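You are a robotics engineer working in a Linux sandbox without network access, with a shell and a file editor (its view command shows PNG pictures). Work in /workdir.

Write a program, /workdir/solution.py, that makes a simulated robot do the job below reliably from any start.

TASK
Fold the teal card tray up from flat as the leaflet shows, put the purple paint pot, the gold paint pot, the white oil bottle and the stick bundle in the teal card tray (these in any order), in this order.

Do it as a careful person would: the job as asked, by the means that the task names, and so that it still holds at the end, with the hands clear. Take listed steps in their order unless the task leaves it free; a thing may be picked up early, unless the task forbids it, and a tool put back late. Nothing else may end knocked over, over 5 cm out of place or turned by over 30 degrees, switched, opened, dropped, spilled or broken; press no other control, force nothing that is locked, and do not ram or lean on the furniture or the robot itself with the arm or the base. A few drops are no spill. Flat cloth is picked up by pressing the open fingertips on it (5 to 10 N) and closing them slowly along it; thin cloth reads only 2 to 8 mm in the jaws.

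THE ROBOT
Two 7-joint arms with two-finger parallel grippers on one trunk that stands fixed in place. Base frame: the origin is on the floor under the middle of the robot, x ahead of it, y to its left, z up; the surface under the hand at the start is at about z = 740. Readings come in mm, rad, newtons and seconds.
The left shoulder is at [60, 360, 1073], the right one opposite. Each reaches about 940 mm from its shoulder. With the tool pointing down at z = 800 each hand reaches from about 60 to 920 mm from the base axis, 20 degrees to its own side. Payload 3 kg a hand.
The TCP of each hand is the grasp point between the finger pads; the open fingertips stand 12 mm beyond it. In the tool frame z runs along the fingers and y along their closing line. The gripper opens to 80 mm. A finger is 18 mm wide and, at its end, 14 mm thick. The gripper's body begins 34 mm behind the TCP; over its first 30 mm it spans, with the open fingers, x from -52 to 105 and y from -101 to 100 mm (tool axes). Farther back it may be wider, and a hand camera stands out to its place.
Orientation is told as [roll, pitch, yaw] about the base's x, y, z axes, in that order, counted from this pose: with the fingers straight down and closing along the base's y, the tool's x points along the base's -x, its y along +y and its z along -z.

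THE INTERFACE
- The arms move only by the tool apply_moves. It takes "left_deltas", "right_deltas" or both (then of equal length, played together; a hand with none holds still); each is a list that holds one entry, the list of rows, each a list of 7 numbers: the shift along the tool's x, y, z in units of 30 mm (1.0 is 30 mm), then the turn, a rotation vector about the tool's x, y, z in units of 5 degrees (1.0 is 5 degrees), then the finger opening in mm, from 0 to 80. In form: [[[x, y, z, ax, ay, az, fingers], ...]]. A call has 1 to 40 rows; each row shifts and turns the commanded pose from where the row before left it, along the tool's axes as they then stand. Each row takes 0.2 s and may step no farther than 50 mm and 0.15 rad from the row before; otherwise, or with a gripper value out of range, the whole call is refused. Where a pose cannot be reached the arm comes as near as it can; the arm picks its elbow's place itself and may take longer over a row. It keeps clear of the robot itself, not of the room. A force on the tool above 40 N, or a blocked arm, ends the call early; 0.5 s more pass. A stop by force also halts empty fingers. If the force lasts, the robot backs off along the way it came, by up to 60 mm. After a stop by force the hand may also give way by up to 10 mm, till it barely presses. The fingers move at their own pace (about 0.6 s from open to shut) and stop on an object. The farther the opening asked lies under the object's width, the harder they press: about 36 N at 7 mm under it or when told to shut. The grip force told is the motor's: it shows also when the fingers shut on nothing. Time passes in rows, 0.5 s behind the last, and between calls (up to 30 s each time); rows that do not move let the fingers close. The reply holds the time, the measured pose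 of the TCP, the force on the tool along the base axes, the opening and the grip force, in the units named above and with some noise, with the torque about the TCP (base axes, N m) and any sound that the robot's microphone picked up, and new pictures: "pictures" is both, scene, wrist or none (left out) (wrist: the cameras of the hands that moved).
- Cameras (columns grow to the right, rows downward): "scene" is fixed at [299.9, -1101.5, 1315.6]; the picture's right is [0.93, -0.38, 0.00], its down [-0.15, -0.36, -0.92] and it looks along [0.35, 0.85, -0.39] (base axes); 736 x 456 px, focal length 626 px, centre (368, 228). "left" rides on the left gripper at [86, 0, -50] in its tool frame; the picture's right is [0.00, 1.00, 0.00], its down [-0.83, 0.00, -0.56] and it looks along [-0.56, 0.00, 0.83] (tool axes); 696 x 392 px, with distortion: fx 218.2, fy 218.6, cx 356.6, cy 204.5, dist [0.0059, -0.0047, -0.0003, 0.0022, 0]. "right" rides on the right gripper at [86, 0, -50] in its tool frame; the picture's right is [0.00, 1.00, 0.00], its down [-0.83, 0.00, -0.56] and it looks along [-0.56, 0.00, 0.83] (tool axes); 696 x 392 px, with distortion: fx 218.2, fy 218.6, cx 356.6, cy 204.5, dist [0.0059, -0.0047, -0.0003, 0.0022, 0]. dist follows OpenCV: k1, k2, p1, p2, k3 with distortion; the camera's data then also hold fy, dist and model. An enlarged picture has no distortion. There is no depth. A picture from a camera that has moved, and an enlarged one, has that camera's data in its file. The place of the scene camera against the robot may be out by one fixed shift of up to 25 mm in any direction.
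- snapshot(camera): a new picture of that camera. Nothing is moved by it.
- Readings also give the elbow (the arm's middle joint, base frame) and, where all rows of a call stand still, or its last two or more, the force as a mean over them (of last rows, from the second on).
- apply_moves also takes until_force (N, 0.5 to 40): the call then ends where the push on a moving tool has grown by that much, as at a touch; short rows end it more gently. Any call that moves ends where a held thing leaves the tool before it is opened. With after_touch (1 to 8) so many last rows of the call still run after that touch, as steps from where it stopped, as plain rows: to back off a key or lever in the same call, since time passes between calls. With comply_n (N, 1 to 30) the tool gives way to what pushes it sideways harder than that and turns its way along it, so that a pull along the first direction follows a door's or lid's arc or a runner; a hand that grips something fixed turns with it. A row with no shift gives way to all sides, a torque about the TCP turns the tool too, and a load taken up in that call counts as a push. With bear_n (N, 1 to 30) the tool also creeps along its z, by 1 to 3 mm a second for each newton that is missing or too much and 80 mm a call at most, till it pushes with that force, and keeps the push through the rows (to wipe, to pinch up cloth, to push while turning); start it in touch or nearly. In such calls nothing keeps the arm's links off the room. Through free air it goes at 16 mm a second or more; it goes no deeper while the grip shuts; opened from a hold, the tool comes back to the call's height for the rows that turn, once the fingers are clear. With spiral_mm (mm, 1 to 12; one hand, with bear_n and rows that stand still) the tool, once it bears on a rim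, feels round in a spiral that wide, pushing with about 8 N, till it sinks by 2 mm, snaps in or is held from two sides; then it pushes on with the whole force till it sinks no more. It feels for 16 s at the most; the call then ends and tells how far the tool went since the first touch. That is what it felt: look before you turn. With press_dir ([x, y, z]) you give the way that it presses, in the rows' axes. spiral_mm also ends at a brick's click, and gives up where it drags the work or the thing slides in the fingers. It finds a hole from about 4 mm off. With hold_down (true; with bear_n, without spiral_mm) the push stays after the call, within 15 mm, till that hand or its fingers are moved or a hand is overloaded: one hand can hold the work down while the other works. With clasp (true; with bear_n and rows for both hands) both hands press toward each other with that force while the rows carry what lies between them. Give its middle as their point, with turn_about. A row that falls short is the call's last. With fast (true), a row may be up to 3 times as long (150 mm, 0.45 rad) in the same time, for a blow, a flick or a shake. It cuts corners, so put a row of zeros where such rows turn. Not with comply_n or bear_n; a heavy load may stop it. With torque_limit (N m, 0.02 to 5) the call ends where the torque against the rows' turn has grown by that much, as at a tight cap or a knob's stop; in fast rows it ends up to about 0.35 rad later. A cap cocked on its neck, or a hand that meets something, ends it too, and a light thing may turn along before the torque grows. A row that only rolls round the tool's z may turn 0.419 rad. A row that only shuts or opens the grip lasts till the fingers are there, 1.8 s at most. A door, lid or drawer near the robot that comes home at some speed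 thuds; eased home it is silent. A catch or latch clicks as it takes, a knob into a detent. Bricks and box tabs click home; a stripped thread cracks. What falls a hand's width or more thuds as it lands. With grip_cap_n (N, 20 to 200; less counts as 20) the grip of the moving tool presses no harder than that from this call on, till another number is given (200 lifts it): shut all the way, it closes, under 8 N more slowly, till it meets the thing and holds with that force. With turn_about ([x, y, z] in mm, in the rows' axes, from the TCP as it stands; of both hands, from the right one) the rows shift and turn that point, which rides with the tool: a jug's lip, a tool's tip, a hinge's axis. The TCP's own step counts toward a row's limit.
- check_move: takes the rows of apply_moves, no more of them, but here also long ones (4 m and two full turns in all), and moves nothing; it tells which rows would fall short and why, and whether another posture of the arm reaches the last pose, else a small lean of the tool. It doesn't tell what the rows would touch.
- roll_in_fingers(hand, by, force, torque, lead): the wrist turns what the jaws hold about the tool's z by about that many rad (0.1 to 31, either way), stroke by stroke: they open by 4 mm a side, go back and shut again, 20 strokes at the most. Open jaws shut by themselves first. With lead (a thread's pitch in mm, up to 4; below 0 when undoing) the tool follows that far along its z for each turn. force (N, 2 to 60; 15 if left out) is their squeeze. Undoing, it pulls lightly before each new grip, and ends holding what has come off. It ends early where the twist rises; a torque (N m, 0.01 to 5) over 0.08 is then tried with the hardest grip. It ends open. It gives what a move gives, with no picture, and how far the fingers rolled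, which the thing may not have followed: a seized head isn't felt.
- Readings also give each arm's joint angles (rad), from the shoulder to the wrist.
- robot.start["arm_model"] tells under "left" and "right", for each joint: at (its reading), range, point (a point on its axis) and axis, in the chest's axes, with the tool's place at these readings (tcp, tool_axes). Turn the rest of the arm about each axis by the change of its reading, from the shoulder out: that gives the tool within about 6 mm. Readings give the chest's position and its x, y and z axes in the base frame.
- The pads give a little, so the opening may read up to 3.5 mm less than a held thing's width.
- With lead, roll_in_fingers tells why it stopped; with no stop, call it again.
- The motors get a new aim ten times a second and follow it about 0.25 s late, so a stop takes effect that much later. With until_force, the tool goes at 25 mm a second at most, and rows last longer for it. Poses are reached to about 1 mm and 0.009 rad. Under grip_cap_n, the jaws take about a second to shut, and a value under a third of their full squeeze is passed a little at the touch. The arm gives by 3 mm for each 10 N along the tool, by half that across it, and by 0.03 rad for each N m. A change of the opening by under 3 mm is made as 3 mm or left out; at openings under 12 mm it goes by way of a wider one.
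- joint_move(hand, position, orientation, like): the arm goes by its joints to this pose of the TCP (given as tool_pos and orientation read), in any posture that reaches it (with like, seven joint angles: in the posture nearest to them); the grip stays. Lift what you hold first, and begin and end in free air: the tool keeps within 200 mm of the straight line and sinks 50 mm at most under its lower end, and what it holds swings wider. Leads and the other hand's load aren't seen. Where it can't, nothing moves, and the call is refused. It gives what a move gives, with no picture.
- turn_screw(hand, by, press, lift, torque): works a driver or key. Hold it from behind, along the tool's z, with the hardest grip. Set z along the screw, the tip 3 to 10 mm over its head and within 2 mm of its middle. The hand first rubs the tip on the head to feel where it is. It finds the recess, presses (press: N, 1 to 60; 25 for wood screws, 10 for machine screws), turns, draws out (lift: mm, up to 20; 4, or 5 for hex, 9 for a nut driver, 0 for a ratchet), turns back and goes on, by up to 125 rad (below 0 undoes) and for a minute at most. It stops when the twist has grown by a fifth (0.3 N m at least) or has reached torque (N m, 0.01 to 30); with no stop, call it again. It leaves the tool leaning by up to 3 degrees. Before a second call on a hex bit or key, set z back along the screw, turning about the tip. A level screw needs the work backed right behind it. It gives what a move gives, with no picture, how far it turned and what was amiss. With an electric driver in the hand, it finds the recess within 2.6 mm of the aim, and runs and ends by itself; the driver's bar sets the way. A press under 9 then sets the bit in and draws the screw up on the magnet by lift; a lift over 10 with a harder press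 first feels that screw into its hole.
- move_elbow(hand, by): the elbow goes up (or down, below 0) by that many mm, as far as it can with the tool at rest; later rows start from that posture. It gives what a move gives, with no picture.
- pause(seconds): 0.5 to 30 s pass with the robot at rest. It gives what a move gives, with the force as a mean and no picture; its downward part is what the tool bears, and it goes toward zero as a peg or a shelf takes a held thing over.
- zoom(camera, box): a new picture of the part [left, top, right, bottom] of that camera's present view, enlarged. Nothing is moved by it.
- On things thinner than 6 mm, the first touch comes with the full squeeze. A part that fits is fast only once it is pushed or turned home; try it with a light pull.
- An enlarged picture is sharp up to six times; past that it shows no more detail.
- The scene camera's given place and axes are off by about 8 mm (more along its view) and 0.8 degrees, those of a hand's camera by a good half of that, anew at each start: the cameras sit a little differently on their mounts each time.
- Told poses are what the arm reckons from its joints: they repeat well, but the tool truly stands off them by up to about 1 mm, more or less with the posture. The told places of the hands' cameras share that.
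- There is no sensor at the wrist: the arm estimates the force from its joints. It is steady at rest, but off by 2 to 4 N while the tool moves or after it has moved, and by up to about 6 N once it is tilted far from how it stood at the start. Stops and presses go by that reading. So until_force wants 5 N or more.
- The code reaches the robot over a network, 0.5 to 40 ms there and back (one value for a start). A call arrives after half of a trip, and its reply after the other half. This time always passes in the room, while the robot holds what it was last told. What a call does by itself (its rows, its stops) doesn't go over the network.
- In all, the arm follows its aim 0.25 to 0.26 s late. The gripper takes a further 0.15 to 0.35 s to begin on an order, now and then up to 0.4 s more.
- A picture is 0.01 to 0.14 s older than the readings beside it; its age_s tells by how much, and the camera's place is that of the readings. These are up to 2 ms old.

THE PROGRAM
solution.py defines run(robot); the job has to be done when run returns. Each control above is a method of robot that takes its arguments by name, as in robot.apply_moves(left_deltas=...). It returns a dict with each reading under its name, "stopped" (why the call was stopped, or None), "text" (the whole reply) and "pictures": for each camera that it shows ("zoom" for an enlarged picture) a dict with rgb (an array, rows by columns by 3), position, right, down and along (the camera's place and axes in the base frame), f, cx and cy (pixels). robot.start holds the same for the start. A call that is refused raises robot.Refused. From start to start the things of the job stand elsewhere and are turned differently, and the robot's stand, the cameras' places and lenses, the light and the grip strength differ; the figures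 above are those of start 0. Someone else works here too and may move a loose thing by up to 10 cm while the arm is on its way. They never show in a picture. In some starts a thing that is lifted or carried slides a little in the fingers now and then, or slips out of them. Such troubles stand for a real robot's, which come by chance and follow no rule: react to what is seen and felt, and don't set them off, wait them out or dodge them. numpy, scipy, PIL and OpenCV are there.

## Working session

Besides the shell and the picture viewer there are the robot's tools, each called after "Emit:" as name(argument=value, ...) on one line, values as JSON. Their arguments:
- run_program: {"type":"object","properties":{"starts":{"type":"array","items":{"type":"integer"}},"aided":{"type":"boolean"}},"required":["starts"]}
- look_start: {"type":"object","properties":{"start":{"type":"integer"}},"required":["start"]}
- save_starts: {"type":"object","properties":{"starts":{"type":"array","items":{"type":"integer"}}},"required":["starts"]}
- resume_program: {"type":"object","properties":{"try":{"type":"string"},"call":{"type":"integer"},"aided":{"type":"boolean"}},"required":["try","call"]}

Start 0 reads:
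t: 0.0
left_tool_pos: [631.3, 232.3, 1023.4]
left_orientation: [0.0, 0.0, -0.002]
left_ft_force: [0.0, 0.0, 0.0]
left_moment: [0.0, 0.0, 0.0]
left_width: 80.2
left_gripper_force: 0.0
left_joint angles: [0.14, 0.159, 0.084, 1.995, -0.016, 0.99, 0.229]
left_elbow: [189.0, 335.1, 1372.0]
right_tool_pos: [636.6, -229.0, 1005.9]
right_orientation: [0.0, 0.0, 0.0]
right_ft_force: [0.0, 0.0, 0.0]
right_moment: [0.0, 0.0, 0.0]
right_width: 80.2
right_gripper_force: 0.0
right_joint angles: [0.145, 0.195, 0.082, 1.991, -0.019, 0.955, 0.237]
right_elbow: [199.2, -332.8, 1367.0]
chest position: [0.0, 0.0, 1073.0]
chest axes: [[1.0, 0.0, 0.0], [0.0, 1.0, 0.0], [0.0, 0.0, 1.0]]
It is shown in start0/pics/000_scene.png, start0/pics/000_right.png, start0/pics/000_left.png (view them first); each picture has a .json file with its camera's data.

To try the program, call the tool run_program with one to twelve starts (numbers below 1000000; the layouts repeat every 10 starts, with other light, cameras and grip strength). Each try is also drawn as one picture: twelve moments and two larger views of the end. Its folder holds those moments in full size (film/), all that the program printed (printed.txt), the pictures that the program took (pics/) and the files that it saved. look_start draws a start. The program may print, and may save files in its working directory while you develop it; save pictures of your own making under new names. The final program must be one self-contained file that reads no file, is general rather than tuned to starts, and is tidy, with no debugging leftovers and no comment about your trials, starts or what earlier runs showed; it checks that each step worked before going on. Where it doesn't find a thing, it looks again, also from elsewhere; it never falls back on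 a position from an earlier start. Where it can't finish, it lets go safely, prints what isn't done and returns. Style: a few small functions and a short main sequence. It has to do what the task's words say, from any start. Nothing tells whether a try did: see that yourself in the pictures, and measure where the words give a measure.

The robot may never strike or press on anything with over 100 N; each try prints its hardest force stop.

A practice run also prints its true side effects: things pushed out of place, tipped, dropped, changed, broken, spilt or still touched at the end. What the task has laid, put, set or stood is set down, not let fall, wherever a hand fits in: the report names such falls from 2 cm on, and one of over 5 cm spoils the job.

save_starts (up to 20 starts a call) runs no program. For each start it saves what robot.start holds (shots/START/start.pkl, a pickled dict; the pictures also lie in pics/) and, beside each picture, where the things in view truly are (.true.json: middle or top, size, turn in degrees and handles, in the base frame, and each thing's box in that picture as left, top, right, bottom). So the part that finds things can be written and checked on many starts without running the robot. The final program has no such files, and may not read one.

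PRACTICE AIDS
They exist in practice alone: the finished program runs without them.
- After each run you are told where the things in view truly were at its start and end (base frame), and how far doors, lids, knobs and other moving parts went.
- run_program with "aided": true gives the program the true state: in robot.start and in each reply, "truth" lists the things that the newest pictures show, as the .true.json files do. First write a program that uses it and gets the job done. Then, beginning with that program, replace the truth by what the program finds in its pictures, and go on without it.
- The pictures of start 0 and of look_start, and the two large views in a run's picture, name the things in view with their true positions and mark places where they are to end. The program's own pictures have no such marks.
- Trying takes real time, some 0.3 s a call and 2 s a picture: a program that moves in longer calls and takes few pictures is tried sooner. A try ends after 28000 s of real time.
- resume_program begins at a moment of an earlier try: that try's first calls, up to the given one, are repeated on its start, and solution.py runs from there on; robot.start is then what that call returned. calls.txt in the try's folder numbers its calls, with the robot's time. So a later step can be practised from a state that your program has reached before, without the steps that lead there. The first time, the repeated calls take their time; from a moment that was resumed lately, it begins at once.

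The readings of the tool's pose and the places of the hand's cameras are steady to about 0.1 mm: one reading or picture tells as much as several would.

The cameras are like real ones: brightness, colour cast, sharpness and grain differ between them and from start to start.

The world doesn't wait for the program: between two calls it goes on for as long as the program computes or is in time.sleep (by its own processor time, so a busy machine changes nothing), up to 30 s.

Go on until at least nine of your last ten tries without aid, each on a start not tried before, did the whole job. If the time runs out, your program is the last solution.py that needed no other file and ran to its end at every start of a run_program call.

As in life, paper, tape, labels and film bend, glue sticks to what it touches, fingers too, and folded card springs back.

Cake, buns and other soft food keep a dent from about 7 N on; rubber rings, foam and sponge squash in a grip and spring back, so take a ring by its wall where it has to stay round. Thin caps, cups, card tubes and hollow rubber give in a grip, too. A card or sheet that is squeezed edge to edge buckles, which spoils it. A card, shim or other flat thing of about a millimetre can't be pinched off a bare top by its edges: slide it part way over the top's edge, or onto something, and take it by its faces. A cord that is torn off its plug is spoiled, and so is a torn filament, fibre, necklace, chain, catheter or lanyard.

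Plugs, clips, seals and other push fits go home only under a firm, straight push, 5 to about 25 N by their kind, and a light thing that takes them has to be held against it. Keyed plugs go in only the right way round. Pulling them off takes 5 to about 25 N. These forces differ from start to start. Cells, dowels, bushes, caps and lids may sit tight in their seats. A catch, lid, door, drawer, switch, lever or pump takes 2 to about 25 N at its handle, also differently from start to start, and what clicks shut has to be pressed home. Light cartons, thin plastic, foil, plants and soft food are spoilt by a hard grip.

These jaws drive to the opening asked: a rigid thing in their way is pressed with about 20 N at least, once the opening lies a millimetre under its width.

```bash
cd /workdir; ls -laR . | head -50; cat start0/pics/*.json; nproc; free -g
```

```text
.:
total 16
drwxr-xr-x  4 agent agent 4096 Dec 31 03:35 .
drwxr-xr-x 22 root  root  4096 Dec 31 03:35 ..
drwxr-xr-x  2 agent agent 4096 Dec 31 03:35 pics
drwxr-xr-x  3 agent agent 4096 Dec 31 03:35 start0

./pics:
total 8
drwxr-xr-x 2 agent agent 4096 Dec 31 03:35 .
drwxr-xr-x 4 agent agent 4096 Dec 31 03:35 ..

./start0:
total 12
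drwxr-xr-x 3 agent agent 4096 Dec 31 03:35 .
drwxr-xr-x 4 agent agent 4096 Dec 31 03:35 ..
drwxr-xr-x 2 agent agent 4096 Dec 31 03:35 pics

./start0/pics:
total 1224
drwxr-xr-x 2 agent agent   4096 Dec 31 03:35 .
drwxr-xr-x 3 agent agent   4096 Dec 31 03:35 ..
-rw-r--r-- 1 agent agent    272 Jan  1  1970 000_left.json
-rw-r--r-- 1 agent agent 329697 Jan  1  1970 000_left.png
-rw-r--r-- 1 agent agent    274 Jan  1  1970 000_right.json
-rw-r--r-- 1 agent agent 427671 Jan  1  1970 000_right.png
-rw-r--r-- 1 agent agent    197 Jan  1  1970 000_scene.json
-rw-r--r-- 1 agent agent 467265 Jan  1  1970 000_scene.png
{"position": [545.1, 232.0, 1072.6], "right": [0.001, 1.0, -0.0022], "down": [0.8269, 0.0004, 0.5624], "along": [0.5624, -0.0023, -0.8269], "f": 218.2, "cx": 356.6, "cy": 204.5, "fy": 218.6, "dist": [0.0059, -0.0047, -0.0003, 0.0022, 0], "model": "radial", "age_s": 0.038}{"position": [550.2, -228.1, 1054.9], "right": [0.0001, 1.0, -0.0016], "down": [0.8266, 0.0008, 0.5628], "along": [0.5628, -0.0014, -0.8266], "f": 218.2, "cx": 356.6, "cy": 204.5, "fy": 218.6, "dist": [0.0059, -0.0047, -0.0003, 0.0022, 0], "model": "radial", "age_s": 0.036}{"position": [299.9, -1101.5, 1315.6], "right": [0.9258, -0.3781, 0.0], "down": [-0.149, -0.3648, -0.9191], "along": [0.3475, 0.8508, -0.3941], "f": 626.4, "cx": 368.0, "cy": 228.0, "age_s": 0.082}2
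               total        used        free      shared  buff/cache   available
Mem:               3           0           3           0           0           3
Swap:              0           0           0
```

View /workdir/start0/pics/000_scene.png

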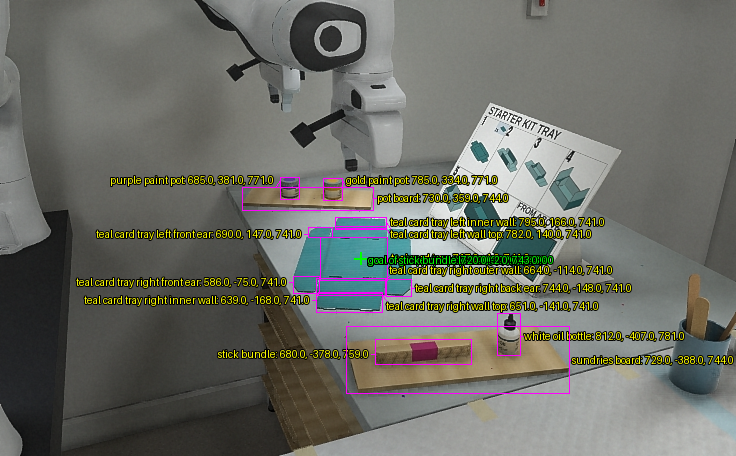

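View /workdir/start0/pics/000_right.png

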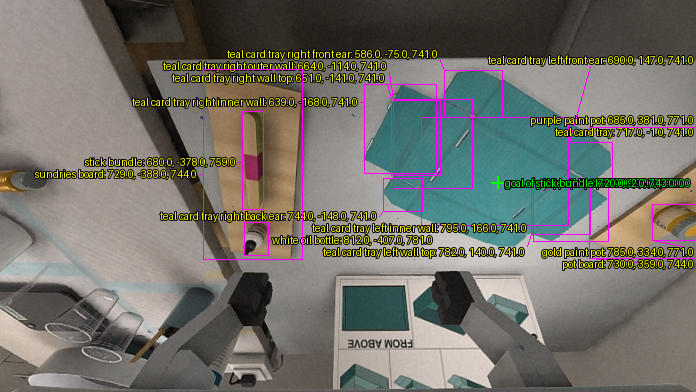

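View /workdir/start0/pics/000_left.png

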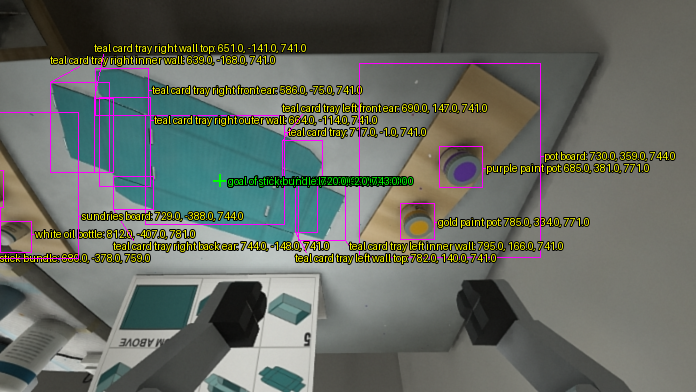

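Emit:
save_starts(starts=[0,1,2,3,4,5,6,7,8,9])

```text
shots/0: start.pkl, pics/000_scene.true.json, pics/000_right.true.json, pics/000_left.true.json
shots/1: start.pkl, pics/000_scene.true.json, pics/000_right.true.json, pics/000_left.true.json
shots/2: start.pkl, pics/000_scene.true.json, pics/000_right.true.json, pics/000_left.true.json
shots/3: start.pkl, pics/000_scene.true.json, pics/000_right.true.json, pics/000_left.true.json
shots/4: start.pkl, pics/000_scene.true.json, pics/000_right.true.json, pics/000_left.true.json
shots/5: start.pkl, pics/000_scene.true.json, pics/000_right.true.json, pics/000_left.true.json
shots/6: start.pkl, pics/000_scene.true.json, pics/000_right.true.json, pics/000_left.true.json
shots/7: start.pkl, pics/000_scene.true.json, pics/000_right.true.json, pics/000_left.true.json
shots/8: start.pkl, pics/000_scene.true.json, pics/000_right.true.json, pics/000_left.true.json
shots/9: start.pkl, pics/000_scene.true.json, pics/000_right.true.json, pics/000_left.true.json
```

```bash
cd /workdir; cat > solution.py <<'E'
import numpy as np
from PIL import Image
def run(robot):
    print({k:(v if k not in('pictures',) else list(v)) for k,v in robot.start.items()})
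    r=robot.zoom(camera='scene',box=[430,90,640,310])
    print(r['text'])
    r=robot.zoom(camera='scene',box=[280,200,440,320])
    r=robot.zoom(camera='right',box=[320,260,550,392])
    r=robot.zoom(camera='right',box=[350,50,630,260])
    r=robot.zoom(camera='left',box=[40,50,360,260])
E
```

```text
(no output)
```

Emit:
run_program(starts=[0], aided=true)

```text
start 0: the program ran to its end; ended at 0 s after 5 calls; force stops 0; side effects: none; picture: runs/002_start0/film.png
truly, at the start (base frame, mm): teal card tray middle [717.0, -1.0, 741.0], turned -115.0 degrees; purple paint pot middle [685.0, 381.0, 771.0], turned -115.0 degrees; teal card tray inside top [720.0, -2.0, 743.0], turned -115.0 degrees; gold paint pot middle [785.0, 334.0, 771.0], turned -115.0 degrees; white oil bottle middle [812.0, -407.0, 781.0], turned 78.0 degrees; stick bundle middle [680.0, -378.0, 759.0], turned 168.0 degrees; teal card tray right inner wall middle [639.0, -168.0, 741.0], turned to 0.0 degrees (shut 90.0, open 0.0); teal card tray right wall top middle [651.0, -141.0, 741.0], turned to 0.0 degrees (shut 90.0, open 0.0); teal card tray right outer wall middle [664.0, -114.0, 741.0], turned to 0.0 degrees (shut 90.0, open 0.0); teal card tray right back ear middle [744.0, -148.0, 741.0], turned to 0.0 degrees (shut 90.0, open 0.0); teal card tray left front ear middle [690.0, 147.0, 741.0], turned to 0.0 degrees (shut 90.0, open 0.0); teal card tray right front ear middle [586.0, -75.0, 741.0], turned to 0.0 degrees (shut 90.0, open 0.0); sundries board middle [729.0, -388.0, 744.0], turned 78.0 degrees; pot board middle [730.0, 359.0, 744.0], turned -115.0 degrees; teal card tray left inner wall middle [795.0, 166.0, 741.0], turned to 0.0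 degrees (shut 90.0, open 0.0); teal card tray left wall top middle [782.0, 140.0, 741.0], turned to 0.0 degrees (shut 90.0, open 0.0)
truly, at the end (base frame, mm): teal card tray middle [717.0, -1.0, 741.0], turned -115.0 degrees; purple paint pot middle [685.0, 381.0, 771.0], turned -115.0 degrees; teal card tray inside top [720.0, -2.0, 743.0], turned -115.0 degrees; gold paint pot middle [785.0, 334.0, 771.0], turned -115.0 degrees; white oil bottle middle [812.0, -407.0, 781.0], turned 78.0 degrees; stick bundle middle [680.0, -378.0, 759.0], turned 168.0 degrees; teal card tray right inner wall middle [639.0, -168.0, 741.0], turned to 0.0 degrees (shut 90.0, open 0.0); teal card tray right wall top middle [651.0, -141.0, 741.0], turned to 0.0 degrees (shut 90.0, open 0.0); teal card tray right outer wall middle [664.0, -114.0, 741.0], turned to 0.0 degrees (shut 90.0, open 0.0); teal card tray right back ear middle [744.0, -148.0, 741.0], turned to 0.0 degrees (shut 90.0, open 0.0); teal card tray left front ear middle [690.0, 147.0, 741.0], turned to 0.0 degrees (shut 90.0, open 0.0); teal card tray right front ear middle [586.0, -75.0, 741.0], turned to 0.0 degrees (shut 90.0, open 0.0); sundries board middle [729.0, -388.0, 744.0], turned 78.0 degrees; pot board middle [730.0, 359.0, 744.0], turned -115.0 degrees; teal card tray left inner wall middle [795.0, 166.0, 741.0], turned to 0.0 degrees (shut 90.0, open 0.0); teal card tray left wall top middle [782.0, 140.0, 741.0], turned to 0.0 degrees (shut 90.0, open 0.0)
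truly, parts that move: teal card tray right inner wall turns from 90 (shut) to 0 (open) degrees: 0 at the start, 0 to 0 on the way, 0 at the end; teal card tray right wall top turns from 90 (shut) to 0 (open) degrees: 0 at the start, 0 to 0 on the way, 0 at the end; teal card tray right outer wall turns from 90 (shut) to 0 (open) degrees: 0 at the start, 0 to 0 on the way, 0 at the end; teal card tray right back ear turns from 90 (shut) to 0 (open) degrees: 0 at the start, 0 to 0 on the way, 0 at the end; teal card tray left front ear turns from 90 (shut) to 0 (open) degrees: 0 at the start, 0 to 0 on the way, 0 at the end; teal card tray right front ear turns from 90 (shut) to 0 (open) degrees: 0 at the start, 0 to 0 on the way, 0 at the end; teal card tray left inner wall turns from 90 (shut) to 0 (open) degrees: 0 at the start, 0 to 0 on the way, 0 at the end; teal card tray left wall top turns from 90 (shut) to 0 (open) degrees: 0 at the start, 0 to 0 on the way, 0 at the end
, 'handles': [[581.0, -97.0, 741.0]], 'moves': 'turns', 'axis': [-0.91, 0.42, 0.0], 'pivot': [596.0, -49.0, 741.0], 'now': 0.0, 'shut_open': [90.0, 0.0]}, {'name': 'sundries board', 'centre': [729.0, -388.0, 744.0], 'size': [120.0, 320.0, 9.0], 'yaw': 78.0, 'tilt': 0, 'foot_top_z': [740.0, 749.0]}, {'name': 'pot board', 'centre': [730.0, 359.0, 744.0], 'size': [120.0, 320.0, 9.0], 'yaw': -115.0, 'tilt': 0, 'foot_top_z': [740.0, 749.0]}, {'name': 'teal card tray left inner wall', 'centre': [795.0, 166.0, 741.0], 'handles': [[802.0, 183.0, 741.0]], 'moves': 'turns', 'axis': [0.91, -0.42, 0.0], 'pivot': [784.0, 143.0, 741.0], 'now': 0.0, 'shut_open': [90.0, 0.0]}, {'name': 'teal card tray left wall top', 'centre': [782.0, 140.0, 741.0], 'moves': 'turns', 'axis': [0.91, -0.42, 0.0], 'pivot': [781.0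, 136.0, 741.0], 'now': 0.0, 'shut_open': [90.0, 0.0]}], 'pictures': ['scene', 'right', 'left'], 'arm_model': {'left': {'at': [0.14015, 0.15795, 0.08308, 1.99439, -0.01518, 0.98995, 0.22916], 'range': [[-2.86234, 2.86234], [-1.72788, 1.72788], [-2.86234, 2.86234], [0.10472, 3.03687], [-2.86234, 2.86234], [-0.57596, 3.12414], [-3.64774, 2.07694]], 'point': [[60.0, 360.0, 0.0], [60.0, 360.0, 0.0], [109.2, 353.1, 312.1], [188.7, 334.9, 299.1], [545.5, 252.4, 157.3], [545.5, 252.4, 157.3], [631.2, 232.3, 50.3]], 'axis': [[0.0, 0.0, -1.0], [0.1396, 0.9902, 0.0], [-0.1558, 0.022, -0.9875], [0.2203, 0.9754, -0.0131], [-0.8138, 0.1911, 0.5488], [0.2284, 0.9736, -0.0003], [0.0002, 0.0003, 1.0]], 'slides': [False, False, False, False, False, False, False], 'tcp': [631.2, 232.3, -49.7], 'tool_axes': [[-1.0, 0.0013, 0.0002], [0.0013, 1.0, -0.0003], [-0.0002, -0.0003, -1.0]]}, 'right': {'at': [0.14556, 0.19495, 0.08151, 1.99212, -0.0192, 0.95487, 0.23684], 'range': [[-2.86234, 2.86234], [-1.72788, 1.72788], [-2.86234, 2.86234], [0.10472, 3.03687], [-2.86234, 2.86234], [-0.57596, 3.12414], [-3.64774, 2.07694]], 'point': [[60.0, -360.0, 0.0], [60.0, -360.0, 0.0], [120.6, -351.1, 310.0], [199.4, -332.8, 294.1], [550.9, -249.7, 139.7], [550.9, -249.7, 139.7], [636.5, -229.0, 32.7]], 'axis': [[0.0, 0.0, 1.0], [-0.145, 0.9894, 0.0], [0.1917, 0.0281, 0.9811], [-0.2235, 0.9746, 0.0158], [0.7937, 0.1914, -0.5774], [-0.2343, 0.9722, 0.0001], [0.0004, 0.0002, -1.0]], 'slides': [False, False, False, False, False, False, False], 'tcp': [636.5, -229.0, -67.3], 'tool_axes': [[-1.0, 0.0003, -0.0004], [0.0003, 1.0, 0.0002], [0.0004, 0.0002, -1.0]]}}}
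2.07 times; it has an f, cx and cy of its own
```

```bash
cd /workdir; ls -R runs/002_start0; cat runs/002_start0/printed.txt | head -c 9000; echo; cat shots/0/pics/000_scene.true.json
```

```text
runs/002_start0:
calls.txt
film
film.png
pics
printed.txt
solution.py

runs/002_start0/film:
00_0s.png
01_0s.png
02_0s.png
03_0s.png
04_0s.png
05_0s.png
06_0s.png
07_0s.png
08_0s.png
09_0s.png
10_0s.png
11_0s.png

runs/002_start0/pics:
000_left.json
000_left.png
000_right.json
000_right.png
000_scene.json
000_scene.png
001_zoom.json
001_zoom.png
002_zoom.json
002_zoom.png
003_zoom.json
003_zoom.png
004_zoom.json
004_zoom.png
005_zoom.json
005_zoom.png
{'stopped': None, 'text': 't: 0.0\nleft_tool_pos: [631.3, 232.3, 1023.4]\nleft_orientation: [0.0, 0.0, -0.002]\nleft_ft_force: [0.0, 0.0, 0.0]\nleft_moment: [0.0, 0.0, 0.0]\nleft_width: 80.2\nleft_gripper_force: 0.0\nleft_joint angles: [0.14, 0.159, 0.084, 1.995, -0.016, 0.99, 0.229]\nleft_elbow: [189.0, 335.1, 1372.0]\nright_tool_pos: [636.6, -229.0, 1005.9]\nright_orientation: [0.0, 0.0, 0.0]\nright_ft_force: [0.0, 0.0, 0.0]\nright_moment: [0.0, 0.0, 0.0]\nright_width: 80.2\nright_gripper_force: 0.0\nright_joint angles: [0.145, 0.195, 0.082, 1.991, -0.019, 0.955, 0.237]\nright_elbow: [199.2, -332.8, 1367.0]\nchest position: [0.0, 0.0, 1073.0]\nchest axes: [[1.0, 0.0, 0.0], [0.0, 1.0, 0.0], [0.0, 0.0, 1.0]]', 't': 0.0, 'left_tool_pos': [631.3, 232.3, 1023.4], 'left_orientation': [0.0, 0.0, -0.002], 'left_ft_force': [0.0, 0.0, 0.0], 'left_moment': [0.0, 0.0, 0.0], 'left_width': 80.2, 'left_gripper_force': 0.0, 'left_joint angles': [0.14, 0.159, 0.084, 1.995, -0.016, 0.99, 0.229], 'left_elbow': [189.0, 335.1, 1372.0], 'right_tool_pos': [636.6, -229.0, 1005.9], 'right_orientation': [0.0, 0.0, 0.0], 'right_ft_force': [0.0, 0.0, 0.0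], 'right_moment': [0.0, 0.0, 0.0], 'right_width': 80.2, 'right_gripper_force': 0.0, 'right_joint angles': [0.145, 0.195, 0.082, 1.991, -0.019, 0.955, 0.237], 'right_elbow': [199.2, -332.8, 1367.0], 'chest position': [0.0, 0.0, 1073.0], 'chest axes': [[1.0, 0.0, 0.0], [0.0, 1.0, 0.0], [0.0, 0.0, 1.0]], 'truth': [{'name': 'teal card tray', 'centre': [717.0, -1.0, 741.0], 'size': [196.0, 123.0, 3.0], 'yaw': -115.0, 'tilt': 0, 'foot_top_z': [740.0, 743.0]}, {'name': 'purple paint pot', 'centre': [685.0, 381.0, 771.0], 'size': [46.0, 46.0, 44.0], 'yaw': -115.0, 'tilt': 0, 'foot_top_z': [749.0, 793.0]}, {'name': 'teal card tray inside', 'top': [720.0, -2.0, 743.0], 'size': [152.0, 96.0], 'yaw': -115.0}, {'name': 'gold paint pot', 'centre': [785.0, 334.0, 771.0], 'size': [46.0, 46.0, 44.0], 'yaw': -115.0, 'tilt': 0, 'foot_top_z': [749.0, 793.0]}, {'name': 'white oil bottle', 'centre': [812.0, -407.0, 781.0], 'size': [32.0, 32.0, 64.0], 'yaw': 78.0, 'tilt': 0, 'foot_top_z': [749.0, 813.0]}, {'name': 'stick bundle', 'centre': [680.0, -378.0, 759.0], 'size': [150.0, 18.0, 21.0], 'yaw': 168.0, 'tilt': 0, 'foot_top_z': [749.0, 770.0]}, {'name': 'teal card tray right inner wall', 'centre': [639.0, -168.0, 741.0], 'handles': [[631.0, -184.0, 741.0]], 'moves': 'turns', 'axis': [-0.91, 0.42, 0.0], 'pivot': [650.0, -144.0, 741.0], 'now': 0.0, 'shut_open': [90.0, 0.0]}, {'name': 'teal card tray right wall top', 'centre': [651.0, -141.0, 741.0], 'moves': 'turns', 'axis': [-0.91, 0.42, 0.0], 'pivot': [653.0, -138.0, 741.0], 'now': 0.0, 'shut_open': [90.0, 0.0]}, {'name': 'teal card tray right outer wall', 'centre': [664.0, -114.0, 741.0], 'moves': 'turns', 'axis': [-0.91, 0.42, 0.0], 'pivot': [675.0, -90.0, 741.0], 'now': 0.0, 'shut_open': [90.0, 0.0]}, {'name': 'teal card tray right back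 ear', 'centre': [744.0, -148.0, 741.0], 'handles': [[731.0, -167.0, 741.0]], 'moves': 'turns', 'axis': [-0.91, 0.42, 0.0], 'pivot': [757.0, -124.0, 741.0], 'now': 0.0, 'shut_open': [90.0, 0.0]}, {'name': 'teal card tray left front ear', 'centre': [690.0, 147.0, 741.0], 'handles': [[703.0, 165.0, 741.0]], 'moves': 'turns', 'axis': [0.91, -0.42, 0.0], 'pivot': [676.0, 123.0, 741.0], 'now': 0.0, 'shut_open': [90.0, 0.0]}, {'name': 'teal card tray right front ear', 'centre': [586.0, -75.0, 741.0], 'handles': [[581.0, -97.0, 741.0]], 'moves': 'turns', 'axis': [-0.91, 0.42, 0.0], 'pivot': [596.0, -49.0, 741.0], 'now': 0.0, 'shut_open': [90.0, 0.0]}, {'name': 'sundries board', 'centre': [729.0, -388.0, 744.0], 'size': [120.0, 320.0, 9.0], 'yaw': 78.0, 'tilt': 0, 'foot_top_z': [740.0, 749.0]}, {'name': 'pot board', 'centre': [730.0, 359.0, 744.0], 'size': [120.0, 320.0, 9.0], 'yaw': -115.0, 'tilt': 0, 'foot_top_z': [740.0, 749.0]}, {'name': 'teal card tray left inner wall', 'centre': [795.0, 166.0, 741.0], 'handles': [[802.0, 183.0, 741.0]], 'moves': 'turns', 'axis': [0.91, -0.42, 0.0], 'pivot': [784.0, 143.0, 741.0], 'now': 0.0, 'shut_open': [90.0, 0.0]}, {'name': 'teal card tray left wall top', 'centre': [782.0, 140.0, 741.0], 'moves': 'turns', 'axis': [0.91, -0.42, 0.0], 'pivot': [781.0, 136.0, 741.0], 'now': 0.0, 'shut_open': [90.0, 0.0]}], 'pictures': ['scene', 'right', 'left'], 'arm_model': {'left': {'at': [0.14015, 0.15795, 0.08308, 1.99439, -0.01518, 0.98995, 0.22916], 'range': [[-2.86234, 2.86234], [-1.72788, 1.72788], [-2.86234, 2.86234], [0.10472, 3.03687], [-2.86234, 2.86234], [-0.57596, 3.12414], [-3.64774, 2.07694]], 'point': [[60.0, 360.0, 0.0], [60.0, 360.0, 0.0], [109.2, 353.1, 312.1], [188.7, 334.9, 299.1], [545.5, 252.4, 157.3], [545.5, 252.4, 157.3], [631.2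, 232.3, 50.3]], 'axis': [[0.0, 0.0, -1.0], [0.1396, 0.9902, 0.0], [-0.1558, 0.022, -0.9875], [0.2203, 0.9754, -0.0131], [-0.8138, 0.1911, 0.5488], [0.2284, 0.9736, -0.0003], [0.0002, 0.0003, 1.0]], 'slides': [False, False, False, False, False, False, False], 'tcp': [631.2, 232.3, -49.7], 'tool_axes': [[-1.0, 0.0013, 0.0002], [0.0013, 1.0, -0.0003], [-0.0002, -0.0003, -1.0]]}, 'right': {'at': [0.14556, 0.19495, 0.08151, 1.99212, -0.0192, 0.95487, 0.23684], 'range': [[-2.86234, 2.86234], [-1.72788, 1.72788], [-2.86234, 2.86234], [0.10472, 3.03687], [-2.86234, 2.86234], [-0.57596, 3.12414], [-3.64774, 2.07694]], 'point': [[60.0, -360.0, 0.0], [60.0, -360.0, 0.0], [120.6, -351.1, 310.0], [199.4, -332.8, 294.1], [550.9, -249.7, 139.7], [550.9, -249.7, 139.7], [636.5, -229.0, 32.7]], 'axis': [[0.0, 0.0, 1.0], [-0.145, 0.9894, 0.0], [0.1917, 0.0281, 0.9811], [-0.2235, 0.9746, 0.0158], [0.7937, 0.1914, -0.5774], [-0.2343, 0.9722, 0.0001], [0.0004, 0.0002, -1.0]], 'slides': [False, False, False, False, False, False, False], 'tcp': [636.5, -229.0, -67.3], 'tool_axes': [[-1.0, 0.0003, -0.0004], [0.0003, 1.0, 0.0002], [0.0004, 0.0002, -1.0]]}}}
2.07 times; it has an f, cx and cy of its own

{"time_s": 0.0, "things": [{"name": "teal card tray", "centre": [717.0, -1.0, 741.0], "size": [196.0, 123.0, 3.0], "yaw": -115.0, "tilt": 0, "foot_top_z": [740.0, 743.0], "box": [320, 237, 387, 280]}, {"name": "purple paint pot", "centre": [685.0, 381.0, 771.0], "size": [46.0, 46.0, 44.0], "yaw": -115.0, "tilt": 0, "foot_top_z": [749.0, 793.0], "box": [280, 177, 299, 199]}, {"name": "teal card tray inside", "top": [720.0, -2.0, 743.0], "size": [152.0, 96.0], "yaw": -115.0}, {"name": "gold paint pot", "centre": [785.0, 334.0, 771.0], "size": [46.0, 46.0, 44.0], "yaw": -115.0, "tilt": 0, "foot_top_z":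 [749.0, 793.0], "box": [323, 178, 342, 200]}, {"name": "white oil bottle", "centre": [812.0, -407.0, 781.0], "size": [32.0, 32.0, 64.0], "yaw": 78.0, "tilt": 0, "foot_top_z": [749.0, 813.0], "box": [497, 313, 520, 355]}, {"name": "stick bundle", "centre": [680.0, -378.0, 759.0], "size": [150.0, 18.0, 21.0], "yaw": 168.0, "tilt": 0, "foot_top_z": [749.0, 770.0], "box": [375, 339, 471, 364]}, {"name": "teal card tray right inner wall", "centre": [639.0, -168.0, 741.0], "handles": [[631.0, -184.0, 741.0]], "moves": "turns", "axis": [-0.91, 0.42, 0.0], "pivot": [650.0, -144.0, 741.0], "now": 0.0, "shut_open": [90.0, 0.0], "box": [316, 293, 382, 312]}, {"name": "teal card tray right wall top", "centre": [651.0, -141.0, 741.0], "moves": "turns", "axis": [-0.91, 0.42, 0.0], "pivot": [653.0, -138.0, 741.0], "now": 0.0, "shut_open": [90.0, 0.0], "box": [318, 292, 382, 295]}, {"name": "teal card tray right outer wall", "centre": [664.0, -114.0, 741.0], "moves": "turns", "axis": [-0.91, 0.42, 0.0], "pivot": [675.0, -90.0, 741.0], "now": 0.0, "shut_open": [90.0, 0.0], "box": [316, 278, 385, 295]}, {"name": "teal card tray right back ear", "centre": [744.0, -148.0, 741.0], "handles": [[731.0, -167.0, 741.0]], "moves": "turns", "axis": [-0.91, 0.42, 0.0], "pivot": [757.0, -124.0, 741.0], "now": 0.0, "shut_open": [90.0, 0.0], "box": [386, 279, 411, 296]}, {"name": "teal card tray left front ear", "centre": [690.0, 147.0, 741.0], "handles": [[703.0, 165.0, 741.0]], "moves": "turns", "axis": [0.91, -0.42, 0.0], "pivot": [676.0, 123.0, 741.0], "now": 0.0, "shut_open": [90.0, 0.0], "box": [308, 227, 332, 237]}, {"name": "teal card tray right front ear", "centre": [586.0, -75.0, 741.0], "handles": [[581.0, -97.0, 741.0]], "moves": "turns", "axis": [-0.91, 0.42, 0.0], "pivot": [596.0, -49.0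, 741.0], "now": 0.0, "shut_open": [90.0, 0.0], "box": [293, 276, 319, 293]}, {"name": "sundries board", "centre": [729.0, -388.0, 744.0], "size": [120.0, 320.0, 9.0], "yaw": 78.0, "tilt": 0, "foot_top_z": [740.0, 749.0], "box": [346, 326, 569, 393]}, {"name": "pot board", "centre": [730.0, 359.0, 744.0], "size": [120.0, 320.0, 9.0], "yaw": -115.0, "tilt": 0, "foot_top_z": [740.0, 749.0], "box": [242, 187, 373, 210]}, {"name": "teal card tray left inner wall", "centre": [795.0, 166.0, 741.0], "handles": [[802.0, 183.0, 741.0]], "moves": "turns", "axis": [0.91, -0.42, 0.0], "pivot": [784.0, 143.0, 741.0], "now": 0.0, "shut_open": [90.0, 0.0], "box": [335, 217, 386, 228]}, {"name": "teal card tray left wall top", "centre": [782.0, 140.0, 741.0], "moves": "turns", "axis": [0.91, -0.42, 0.0], "pivot": [781.0, 136.0, 741.0], "now": 0.0, "shut_open": [90.0, 0.0], "box": [335, 226, 386, 229]}]}
```

View /workdir/runs/002_start0/pics/001_zoom.png

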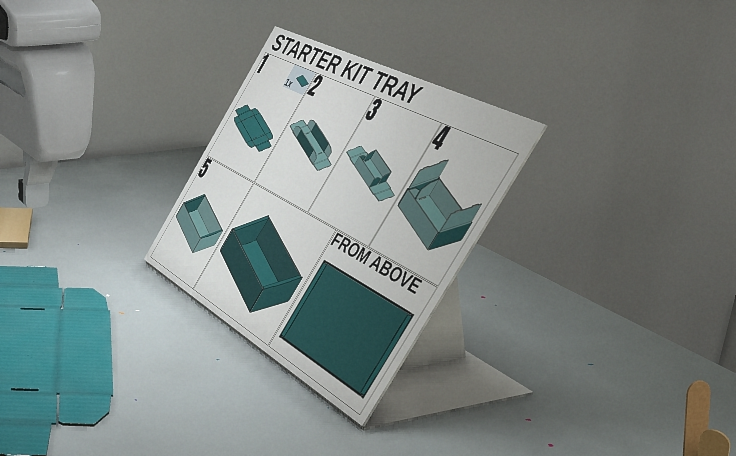

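View /workdir/runs/002_start0/pics/004_zoom.png

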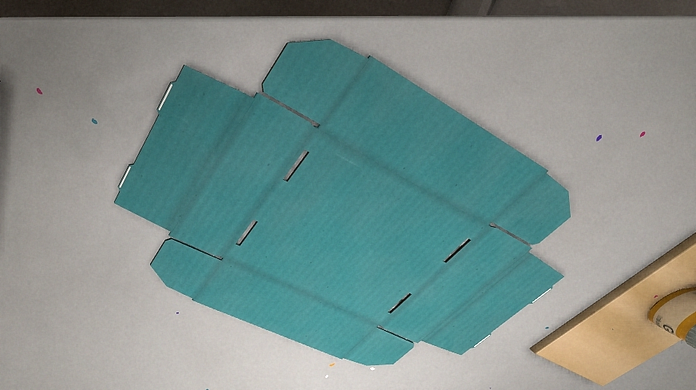

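View /workdir/runs/002_start0/pics/003_zoom.png

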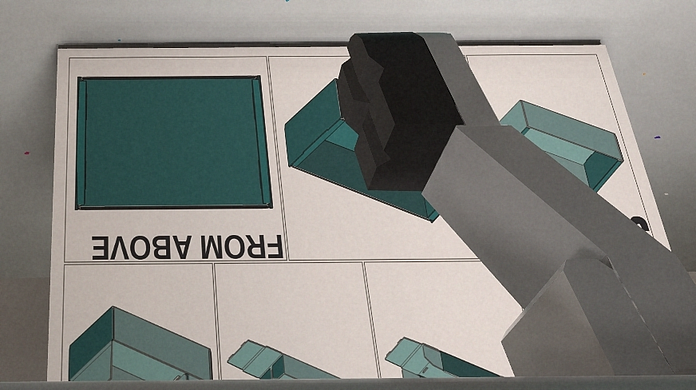

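```bash
cd /workdir; cat > solution.py <<'E'
import numpy as np
from PIL import Image
def run(robot):
    r=robot.zoom(camera='scene',box=[450,115,560,195])
    r=robot.zoom(camera='scene',box=[500,135,610,225])
    r=robot.zoom(camera='right',box=[350,70,470,200])
    r=robot.zoom(camera='left',box=[240,130,360,260])
E
python3 -c "
from PIL import Image
W=Image.new('RGB',(736*3,456*4))
for i in range(10):
    W.paste(Image.open(f'shots/{i}/pics/000_scene.png'),((i%3)*736,(i//3)*456))
W.save('pics/all_scene.png')
W=Image.new('RGB',(696*4,392*5))
for i in range(10):
    W.paste(Image.open(f'shots/{i}/pics/000_right.png'),((i%2)*2*696,(i//2)*392))
    W.paste(Image.open(f'shots/{i}/pics/000_left.png'),((i%2)*2*696+696,(i//2)*392))
W.save('pics/all_wrist.png')
import json,pickle
for i in range(10):
    T={}
    for c in ('scene','left','right'):
        for t in json.load(open(f'shots/{i}/pics/000_{c}.true.json'))['things']: T[t['name']]=t
    s=pickle.load(open(f'shots/{i}/start.pkl','rb'))
    print('==',i,s['left_tool_pos'],s['right_tool_pos'],s['chest position'],s['pictures']['scene']['position'])
    for n,t in T.items():
        if 'pivot' in t: continue
        print('  ',n,t.get('centre',t.get('top')),t.get('size'),t.get('yaw'))
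    print([n for n,t in T.items() if 'pivot' in t])
"; python3 --version; pip list 2>/dev/null
```

```text
== 0 [631.3, 232.3, 1023.4] [636.6, -229.0, 1005.9] [0.0, 0.0, 1073.0] [  299.9 -1101.5  1315.6]
   teal card tray [717.0, -1.0, 741.0] [196.0, 123.0, 3.0] -115.0
   purple paint pot [685.0, 381.0, 771.0] [46.0, 46.0, 44.0] -115.0
   teal card tray inside [720.0, -2.0, 743.0] [152.0, 96.0] -115.0
   gold paint pot [785.0, 334.0, 771.0] [46.0, 46.0, 44.0] -115.0
   white oil bottle [812.0, -407.0, 781.0] [32.0, 32.0, 64.0] 78.0
   stick bundle [680.0, -378.0, 759.0] [150.0, 18.0, 21.0] 168.0
   sundries board [729.0, -388.0, 744.0] [120.0, 320.0, 9.0] 78.0
   pot board [730.0, 359.0, 744.0] [120.0, 320.0, 9.0] -115.0
['teal card tray right inner wall', 'teal card tray right wall top', 'teal card tray right outer wall', 'teal card tray right back ear', 'teal card tray left front ear', 'teal card tray right front ear', 'teal card tray left inner wall', 'teal card tray left wall top']
== 1 [532.8, 162.2, 1080.2] [609.7, -229.1, 1068.7] [0.0, 0.0, 1073.1] [ 673.1 -836.4 1123.8]
   teal card tray [745.0, -54.0, 741.0] [196.0, 123.0, 3.0] 94.0
   purple paint pot [783.0, 328.0, 771.0] [46.0, 46.0, 44.0] 89.0
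   teal card tray inside [741.0, -54.0, 743.0] [152.0, 96.0] 94.0
   gold paint pot [673.0, 331.0, 771.0] [46.0, 46.0, 44.0] 89.0
   white oil bottle [670.0, -356.0, 781.0] [32.0, 32.0, 64.0] -87.0
   stick bundle [805.0, -348.0, 759.0] [150.0, 18.0, 21.0] 3.0
   sundries board [755.0, -351.0, 744.0] [120.0, 320.0, 9.0] -87.0
['teal card tray left back ear', 'teal card tray left wall top', 'teal card tray left inner wall', 'teal card tray left outer wall', 'teal card tray back wall', 'teal card tray right back ear', 'teal card tray right inner wall', 'teal card tray right wall top', 'teal card tray left front ear']
== 2 [548.5, 201.9, 1046.4] [590.2, -280.4, 981.9] [-0.1, -0.0, 1073.0] [ -892.5 -2077.5  1760.4]
   teal card tray [696.0, -51.0, 741.0] [196.0, 123.0, 3.0] 51.0
   purple paint pot [812.0, 334.0, 771.0] [46.0, 46.0, 44.0] 102.0
   teal card tray inside [692.0, -49.0, 743.0] [152.0, 96.0] 51.0
   gold paint pot [704.0, 311.0, 771.0] [46.0, 46.0, 44.0] 102.0
   white oil bottle [647.0, -398.0, 781.0] [32.0, 32.0, 64.0] -84.0
   stick bundle [781.0, -384.0, 759.0] [150.0, 18.0, 21.0] 6.0
   sundries board [732.0, -389.0, 744.0] [120.0, 320.0, 9.0] -84.0
   pot board [763.0, 324.0, 744.0] [120.0, 320.0, 9.0] 102.0
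['teal card tray left inner wall', 'teal card tray left wall top', 'teal card tray left front ear', 'teal card tray left outer wall', 'teal card tray left back ear', 'teal card tray front wall', 'teal card tray right back ear', 'teal card tray back wall']
== 3 [541.8, 161.6, 1069.2] [607.4, -269.1, 987.4] [0.2, 0.1, 1073.1] [  297.  -1105.8  1080.6]
   teal card tray [766.0, 4.0, 741.0] [196.0, 123.0, 3.0] -89.0
   purple paint pot [684.0, 316.0, 771.0] [46.0, 46.0, 44.0] -106.0
   teal card tray inside [770.0, 4.0, 743.0] [152.0, 96.0] -89.0
   gold paint pot [790.0, 285.0, 771.0] [46.0, 46.0, 44.0] -106.0
   white oil bottle [666.0, -372.0, 781.0] [32.0, 32.0, 64.0] -82.0
   stick bundle [800.0, -353.0, 759.0] [150.0, 18.0, 21.0] 8.0
   sundries board [750.0, -360.0, 744.0] [120.0, 320.0, 9.0] -82.0
['teal card tray right front ear', 'teal card tray right inner wall', 'teal card tray right wall top', 'teal card tray right outer wall', 'teal card tray left front ear', 'teal card tray front wall', 'teal card tray right back ear', 'teal card tray left wall top', 'teal card tray left inner wall']
== 4 [533.6, 199.5, 1074.3] [482.2, -212.7, 1079.3] [-0.0, -0.1, 1072.9] [  32.6 -915.5 1262.2]
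   teal card tray [730.0, -63.0, 741.0] [196.0, 123.0, 3.0] 87.0
   purple paint pot [830.0, 375.0, 771.0] [46.0, 46.0, 44.0] 131.0
   teal card tray inside [726.0, -63.0, 743.0] [152.0, 96.0] 87.0
   gold paint pot [746.0, 303.0, 771.0] [46.0, 46.0, 44.0] 131.0
   white oil bottle [676.0, -387.0, 781.0] [32.0, 32.0, 64.0] -91.0
   stick bundle [811.0, -390.0, 759.0] [150.0, 18.0, 21.0] -1.0
   pot board [792.0, 343.0, 744.0] [120.0, 320.0, 9.0] 131.0
['teal card tray left back ear', 'teal card tray right back ear', 'teal card tray right inner wall', 'teal card tray back wall', 'teal card tray right wall top', 'teal card tray right outer wall', 'teal card tray left wall top', 'teal card tray left inner wall', 'teal card tray left outer wall']
== 5 [533.6, 261.8, 1040.4] [535.5, -285.9, 1076.8] [-0.1, 0.1, 1073.2] [ 293.9 -755.3 1113.7]
   teal card tray [726.0, 32.0, 741.0] [196.0, 123.0, 3.0] -106.0
   purple paint pot [819.0, 296.0, 771.0] [46.0, 46.0, 44.0] 75.0
   teal card tray inside [730.0, 31.0, 743.0] [152.0, 96.0] -106.0
   gold paint pot [713.0, 325.0, 771.0] [46.0, 46.0, 44.0] 75.0
   white oil bottle [705.0, -398.0, 781.0] [32.0, 32.0, 64.0] -76.0
   stick bundle [836.0, -364.0, 759.0] [150.0, 18.0, 21.0] 14.0
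   pot board [771.0, 309.0, 744.0] [120.0, 320.0, 9.0] 75.0
['teal card tray left front ear', 'teal card tray front wall', 'teal card tray left inner wall', 'teal card tray left wall top', 'teal card tray left outer wall', 'teal card tray right inner wall', 'teal card tray right wall top', 'teal card tray right front ear', 'teal card tray right outer wall']
== 6 [501.1, 269.6, 1082.7] [367.8, -645.3, 1023.9] [0.1, 0.1, 1072.9] [  362.8 -1077.8  1139.9]
   teal card tray [733.0, 10.0, 741.0] [196.0, 123.0, 3.0] 76.0
   purple paint pot [703.0, 328.0, 771.0] [46.0, 46.0, 44.0] -102.0
   teal card tray inside [730.0, 11.0, 743.0] [152.0, 96.0] 76.0
   gold paint pot [811.0, 306.0, 771.0] [46.0, 46.0, 44.0] -102.0
   white oil bottle [682.0, -324.0, 781.0] [32.0, 32.0, 64.0] -91.0
   stick bundle [817.0, -327.0, 759.0] [150.0, 18.0, 21.0] -1.0
   teal bottle cap [388.0, -703.0, 778.0] [26.0, 26.0, 15.0] 2.0
   teal paint bottle [389.0, -746.0, 778.0] [33.0, 33.0, 96.0] 2.0
   violet bottle cap [490.0, -715.0, 778.0] [26.0, 26.0, 15.0] 4.0
   copper jar cap [540.0, -714.0, 787.0] [42.0, 42.0, 15.0] 2.0
   violet paint bottle [493.0, -758.0, 778.0] [33.0, 33.0, 96.0] 4.0
   copper paint jar [542.0, -758.0, 787.0] [51.0, 50.0, 98.0] 2.0
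   berry bottle cap [594.0, -715.0, 778.0] [26.0, 26.0, 15.0] 6.0
['teal bottle lid', 'violet bottle lid', 'berry bottle lid']
== 7 [615.4, 212.9, 1074.7] [453.2, -273.4, 1073.6] [-0.2, -0.2, 1073.1] [ 266.7 -683.7 1051.1]
   teal card tray [718.0, -61.0, 741.0] [196.0, 123.0, 3.0] -93.0
   purple paint pot [702.0, 305.0, 771.0] [46.0, 46.0, 44.0] -99.0
   teal card tray inside [722.0, -61.0, 743.0] [152.0, 96.0] -93.0
   gold paint pot [811.0, 288.0, 771.0] [46.0, 46.0, 44.0] -99.0
   white oil bottle [686.0, -358.0, 781.0] [32.0, 32.0, 64.0] -81.0
   stick bundle [819.0, -336.0, 759.0] [150.0, 18.0, 21.0] 9.0
   pot board [752.0, 297.0, 744.0] [120.0, 320.0, 9.0] -99.0
['teal card tray left inner wall', 'teal card tray left front ear', 'teal card tray left wall top', 'teal card tray left outer wall', 'teal card tray right front ear', 'teal card tray left back ear', 'teal card tray right inner wall', 'teal card tray right wall top', 'teal card tray front wall']
== 8 [550.0, 151.6, 991.6] [585.7, -376.1, 1081.4] [-0.0, 0.1, 1073.0] [  70.9 -530.1 1257.1]
   teal card tray [738.0, -124.0, 741.0] [196.0, 123.0, 3.0] -90.0
   purple paint pot [834.0, 317.0, 771.0] [46.0, 46.0, 44.0] 90.0
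   teal card tray inside [742.0, -124.0, 743.0] [152.0, 96.0] -90.0
   gold paint pot [724.0, 317.0, 771.0] [46.0, 46.0, 44.0] 90.0
   white oil bottle [666.0, -402.0, 781.0] [32.0, 32.0, 64.0] -89.0
   stick bundle [801.0, -400.0, 759.0] [150.0, 18.0, 21.0] 1.0
   sundries board [751.0, -401.0, 744.0] [120.0, 320.0, 9.0] -89.0
   pot board [784.0, 317.0, 744.0] [120.0, 320.0, 9.0] 90.0
['teal card tray left front ear', 'teal card tray left inner wall', 'teal card tray left wall top', 'teal card tray left outer wall', 'teal card tray right front ear', 'teal card tray right inner wall', 'teal card tray right wall top', 'teal card tray front wall']
== 9 [558.3, 158.9, 1014.7] [520.5, -305.6, 1024.5] [0.0, 0.1, 1072.9] [ 332.4 -770.5 1049.8]
   teal card tray [736.0, -86.0, 741.0] [196.0, 123.0, 3.0] 102.0
   purple paint pot [710.0, 320.0, 771.0] [46.0, 46.0, 44.0] -41.0
   teal card tray inside [732.0, -86.0, 743.0] [152.0, 96.0] 102.0
   gold paint pot [782.0, 403.0, 771.0] [46.0, 46.0, 44.0] -41.0
   white oil bottle [672.0, -367.0, 781.0] [32.0, 32.0, 64.0] -97.0
   stick bundle [806.0, -384.0, 759.0] [150.0, 18.0, 21.0] -7.0
   sundries board [756.0, -378.0, 744.0] [120.0, 320.0, 9.0] -97.0
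['teal card tray right inner wall', 'teal card tray right back ear', 'teal card tray right wall top', 'teal card tray left back ear', 'teal card tray right outer wall', 'teal card tray back wall', 'teal card tray right front ear', 'teal card tray left inner wall', 'teal card tray left wall top']
Python 3.13.15
```

Emit:
run_program(starts=[0])

```text
start 0: the program ran to its end; ended at 0 s after 4 calls; force stops 0; side effects: none; picture: runs/003_start0/film.png
truly, at the start (base frame, mm): teal card tray middle [717.0, -1.0, 741.0], turned -115.0 degrees; purple paint pot middle [685.0, 381.0, 771.0], turned -115.0 degrees; teal card tray inside top [720.0, -2.0, 743.0], turned -115.0 degrees; gold paint pot middle [785.0, 334.0, 771.0], turned -115.0 degrees; white oil bottle middle [812.0, -407.0, 781.0], turned 78.0 degrees; stick bundle middle [680.0, -378.0, 759.0], turned 168.0 degrees; teal card tray right inner wall middle [639.0, -168.0, 741.0], turned to 0.0 degrees (shut 90.0, open 0.0); teal card tray right wall top middle [651.0, -141.0, 741.0], turned to 0.0 degrees (shut 90.0, open 0.0); teal card tray right outer wall middle [664.0, -114.0, 741.0], turned to 0.0 degrees (shut 90.0, open 0.0); teal card tray right back ear middle [744.0, -148.0, 741.0], turned to 0.0 degrees (shut 90.0, open 0.0); teal card tray left front ear middle [690.0, 147.0, 741.0], turned to 0.0 degrees (shut 90.0, open 0.0); teal card tray right front ear middle [586.0, -75.0, 741.0], turned to 0.0 degrees (shut 90.0, open 0.0); sundries board middle [729.0, -388.0, 744.0], turned 78.0 degrees; pot board middle [730.0, 359.0, 744.0], turned -115.0 degrees; teal card tray left inner wall middle [795.0, 166.0, 741.0], turned to 0.0 degrees (shut 90.0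, open 0.0); teal card tray left wall top middle [782.0, 140.0, 741.0], turned to 0.0 degrees (shut 90.0, open 0.0)
truly, at the end (base frame, mm): teal card tray middle [717.0, -1.0, 741.0], turned -115.0 degrees; purple paint pot middle [685.0, 381.0, 771.0], turned -115.0 degrees; teal card tray inside top [720.0, -2.0, 743.0], turned -115.0 degrees; gold paint pot middle [785.0, 334.0, 771.0], turned -115.0 degrees; white oil bottle middle [812.0, -407.0, 781.0], turned 78.0 degrees; stick bundle middle [680.0, -378.0, 759.0], turned 168.0 degrees; teal card tray right inner wall middle [639.0, -168.0, 741.0], turned to 0.0 degrees (shut 90.0, open 0.0); teal card tray right wall top middle [651.0, -141.0, 741.0], turned to 0.0 degrees (shut 90.0, open 0.0); teal card tray right outer wall middle [664.0, -114.0, 741.0], turned to 0.0 degrees (shut 90.0, open 0.0); teal card tray right back ear middle [744.0, -148.0, 741.0], turned to 0.0 degrees (shut 90.0, open 0.0); teal card tray left front ear middle [690.0, 147.0, 741.0], turned to 0.0 degrees (shut 90.0, open 0.0); teal card tray right front ear middle [586.0, -75.0, 741.0], turned to 0.0 degrees (shut 90.0, open 0.0); sundries board middle [729.0, -388.0, 744.0], turned 78.0 degrees; pot board middle [730.0, 359.0, 744.0], turned -115.0 degrees; teal card tray left inner wall middle [795.0, 166.0, 741.0], turned to 0.0 degrees (shut 90.0, open 0.0); teal card tray left wall top middle [782.0, 140.0, 741.0], turned to 0.0 degrees (shut 90.0, open 0.0)
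truly, parts that move: teal card tray right inner wall turns from 90 (shut) to 0 (open) degrees: 0 at the start, 0 to 0 on the way, 0 at the end; teal card tray right wall top turns from 90 (shut) to 0 (open) degrees: 0 at the start, 0 to 0 on the way, 0 at the end; teal card tray right outer wall turns from 90 (shut) to 0 (open) degrees: 0 at the start, 0 to 0 on the way, 0 at the end; teal card tray right back ear turns from 90 (shut) to 0 (open) degrees: 0 at the start, 0 to 0 on the way, 0 at the end; teal card tray left front ear turns from 90 (shut) to 0 (open) degrees: 0 at the start, 0 to 0 on the way, 0 at the end; teal card tray right front ear turns from 90 (shut) to 0 (open) degrees: 0 at the start, 0 to 0 on the way, 0 at the end; teal card tray left inner wall turns from 90 (shut) to 0 (open) degrees: 0 at the start, 0 to 0 on the way, 0 at the end; teal card tray left wall top turns from 90 (shut) to 0 (open) degrees: 0 at the start, 0 to 0 on the way, 0 at the end
```

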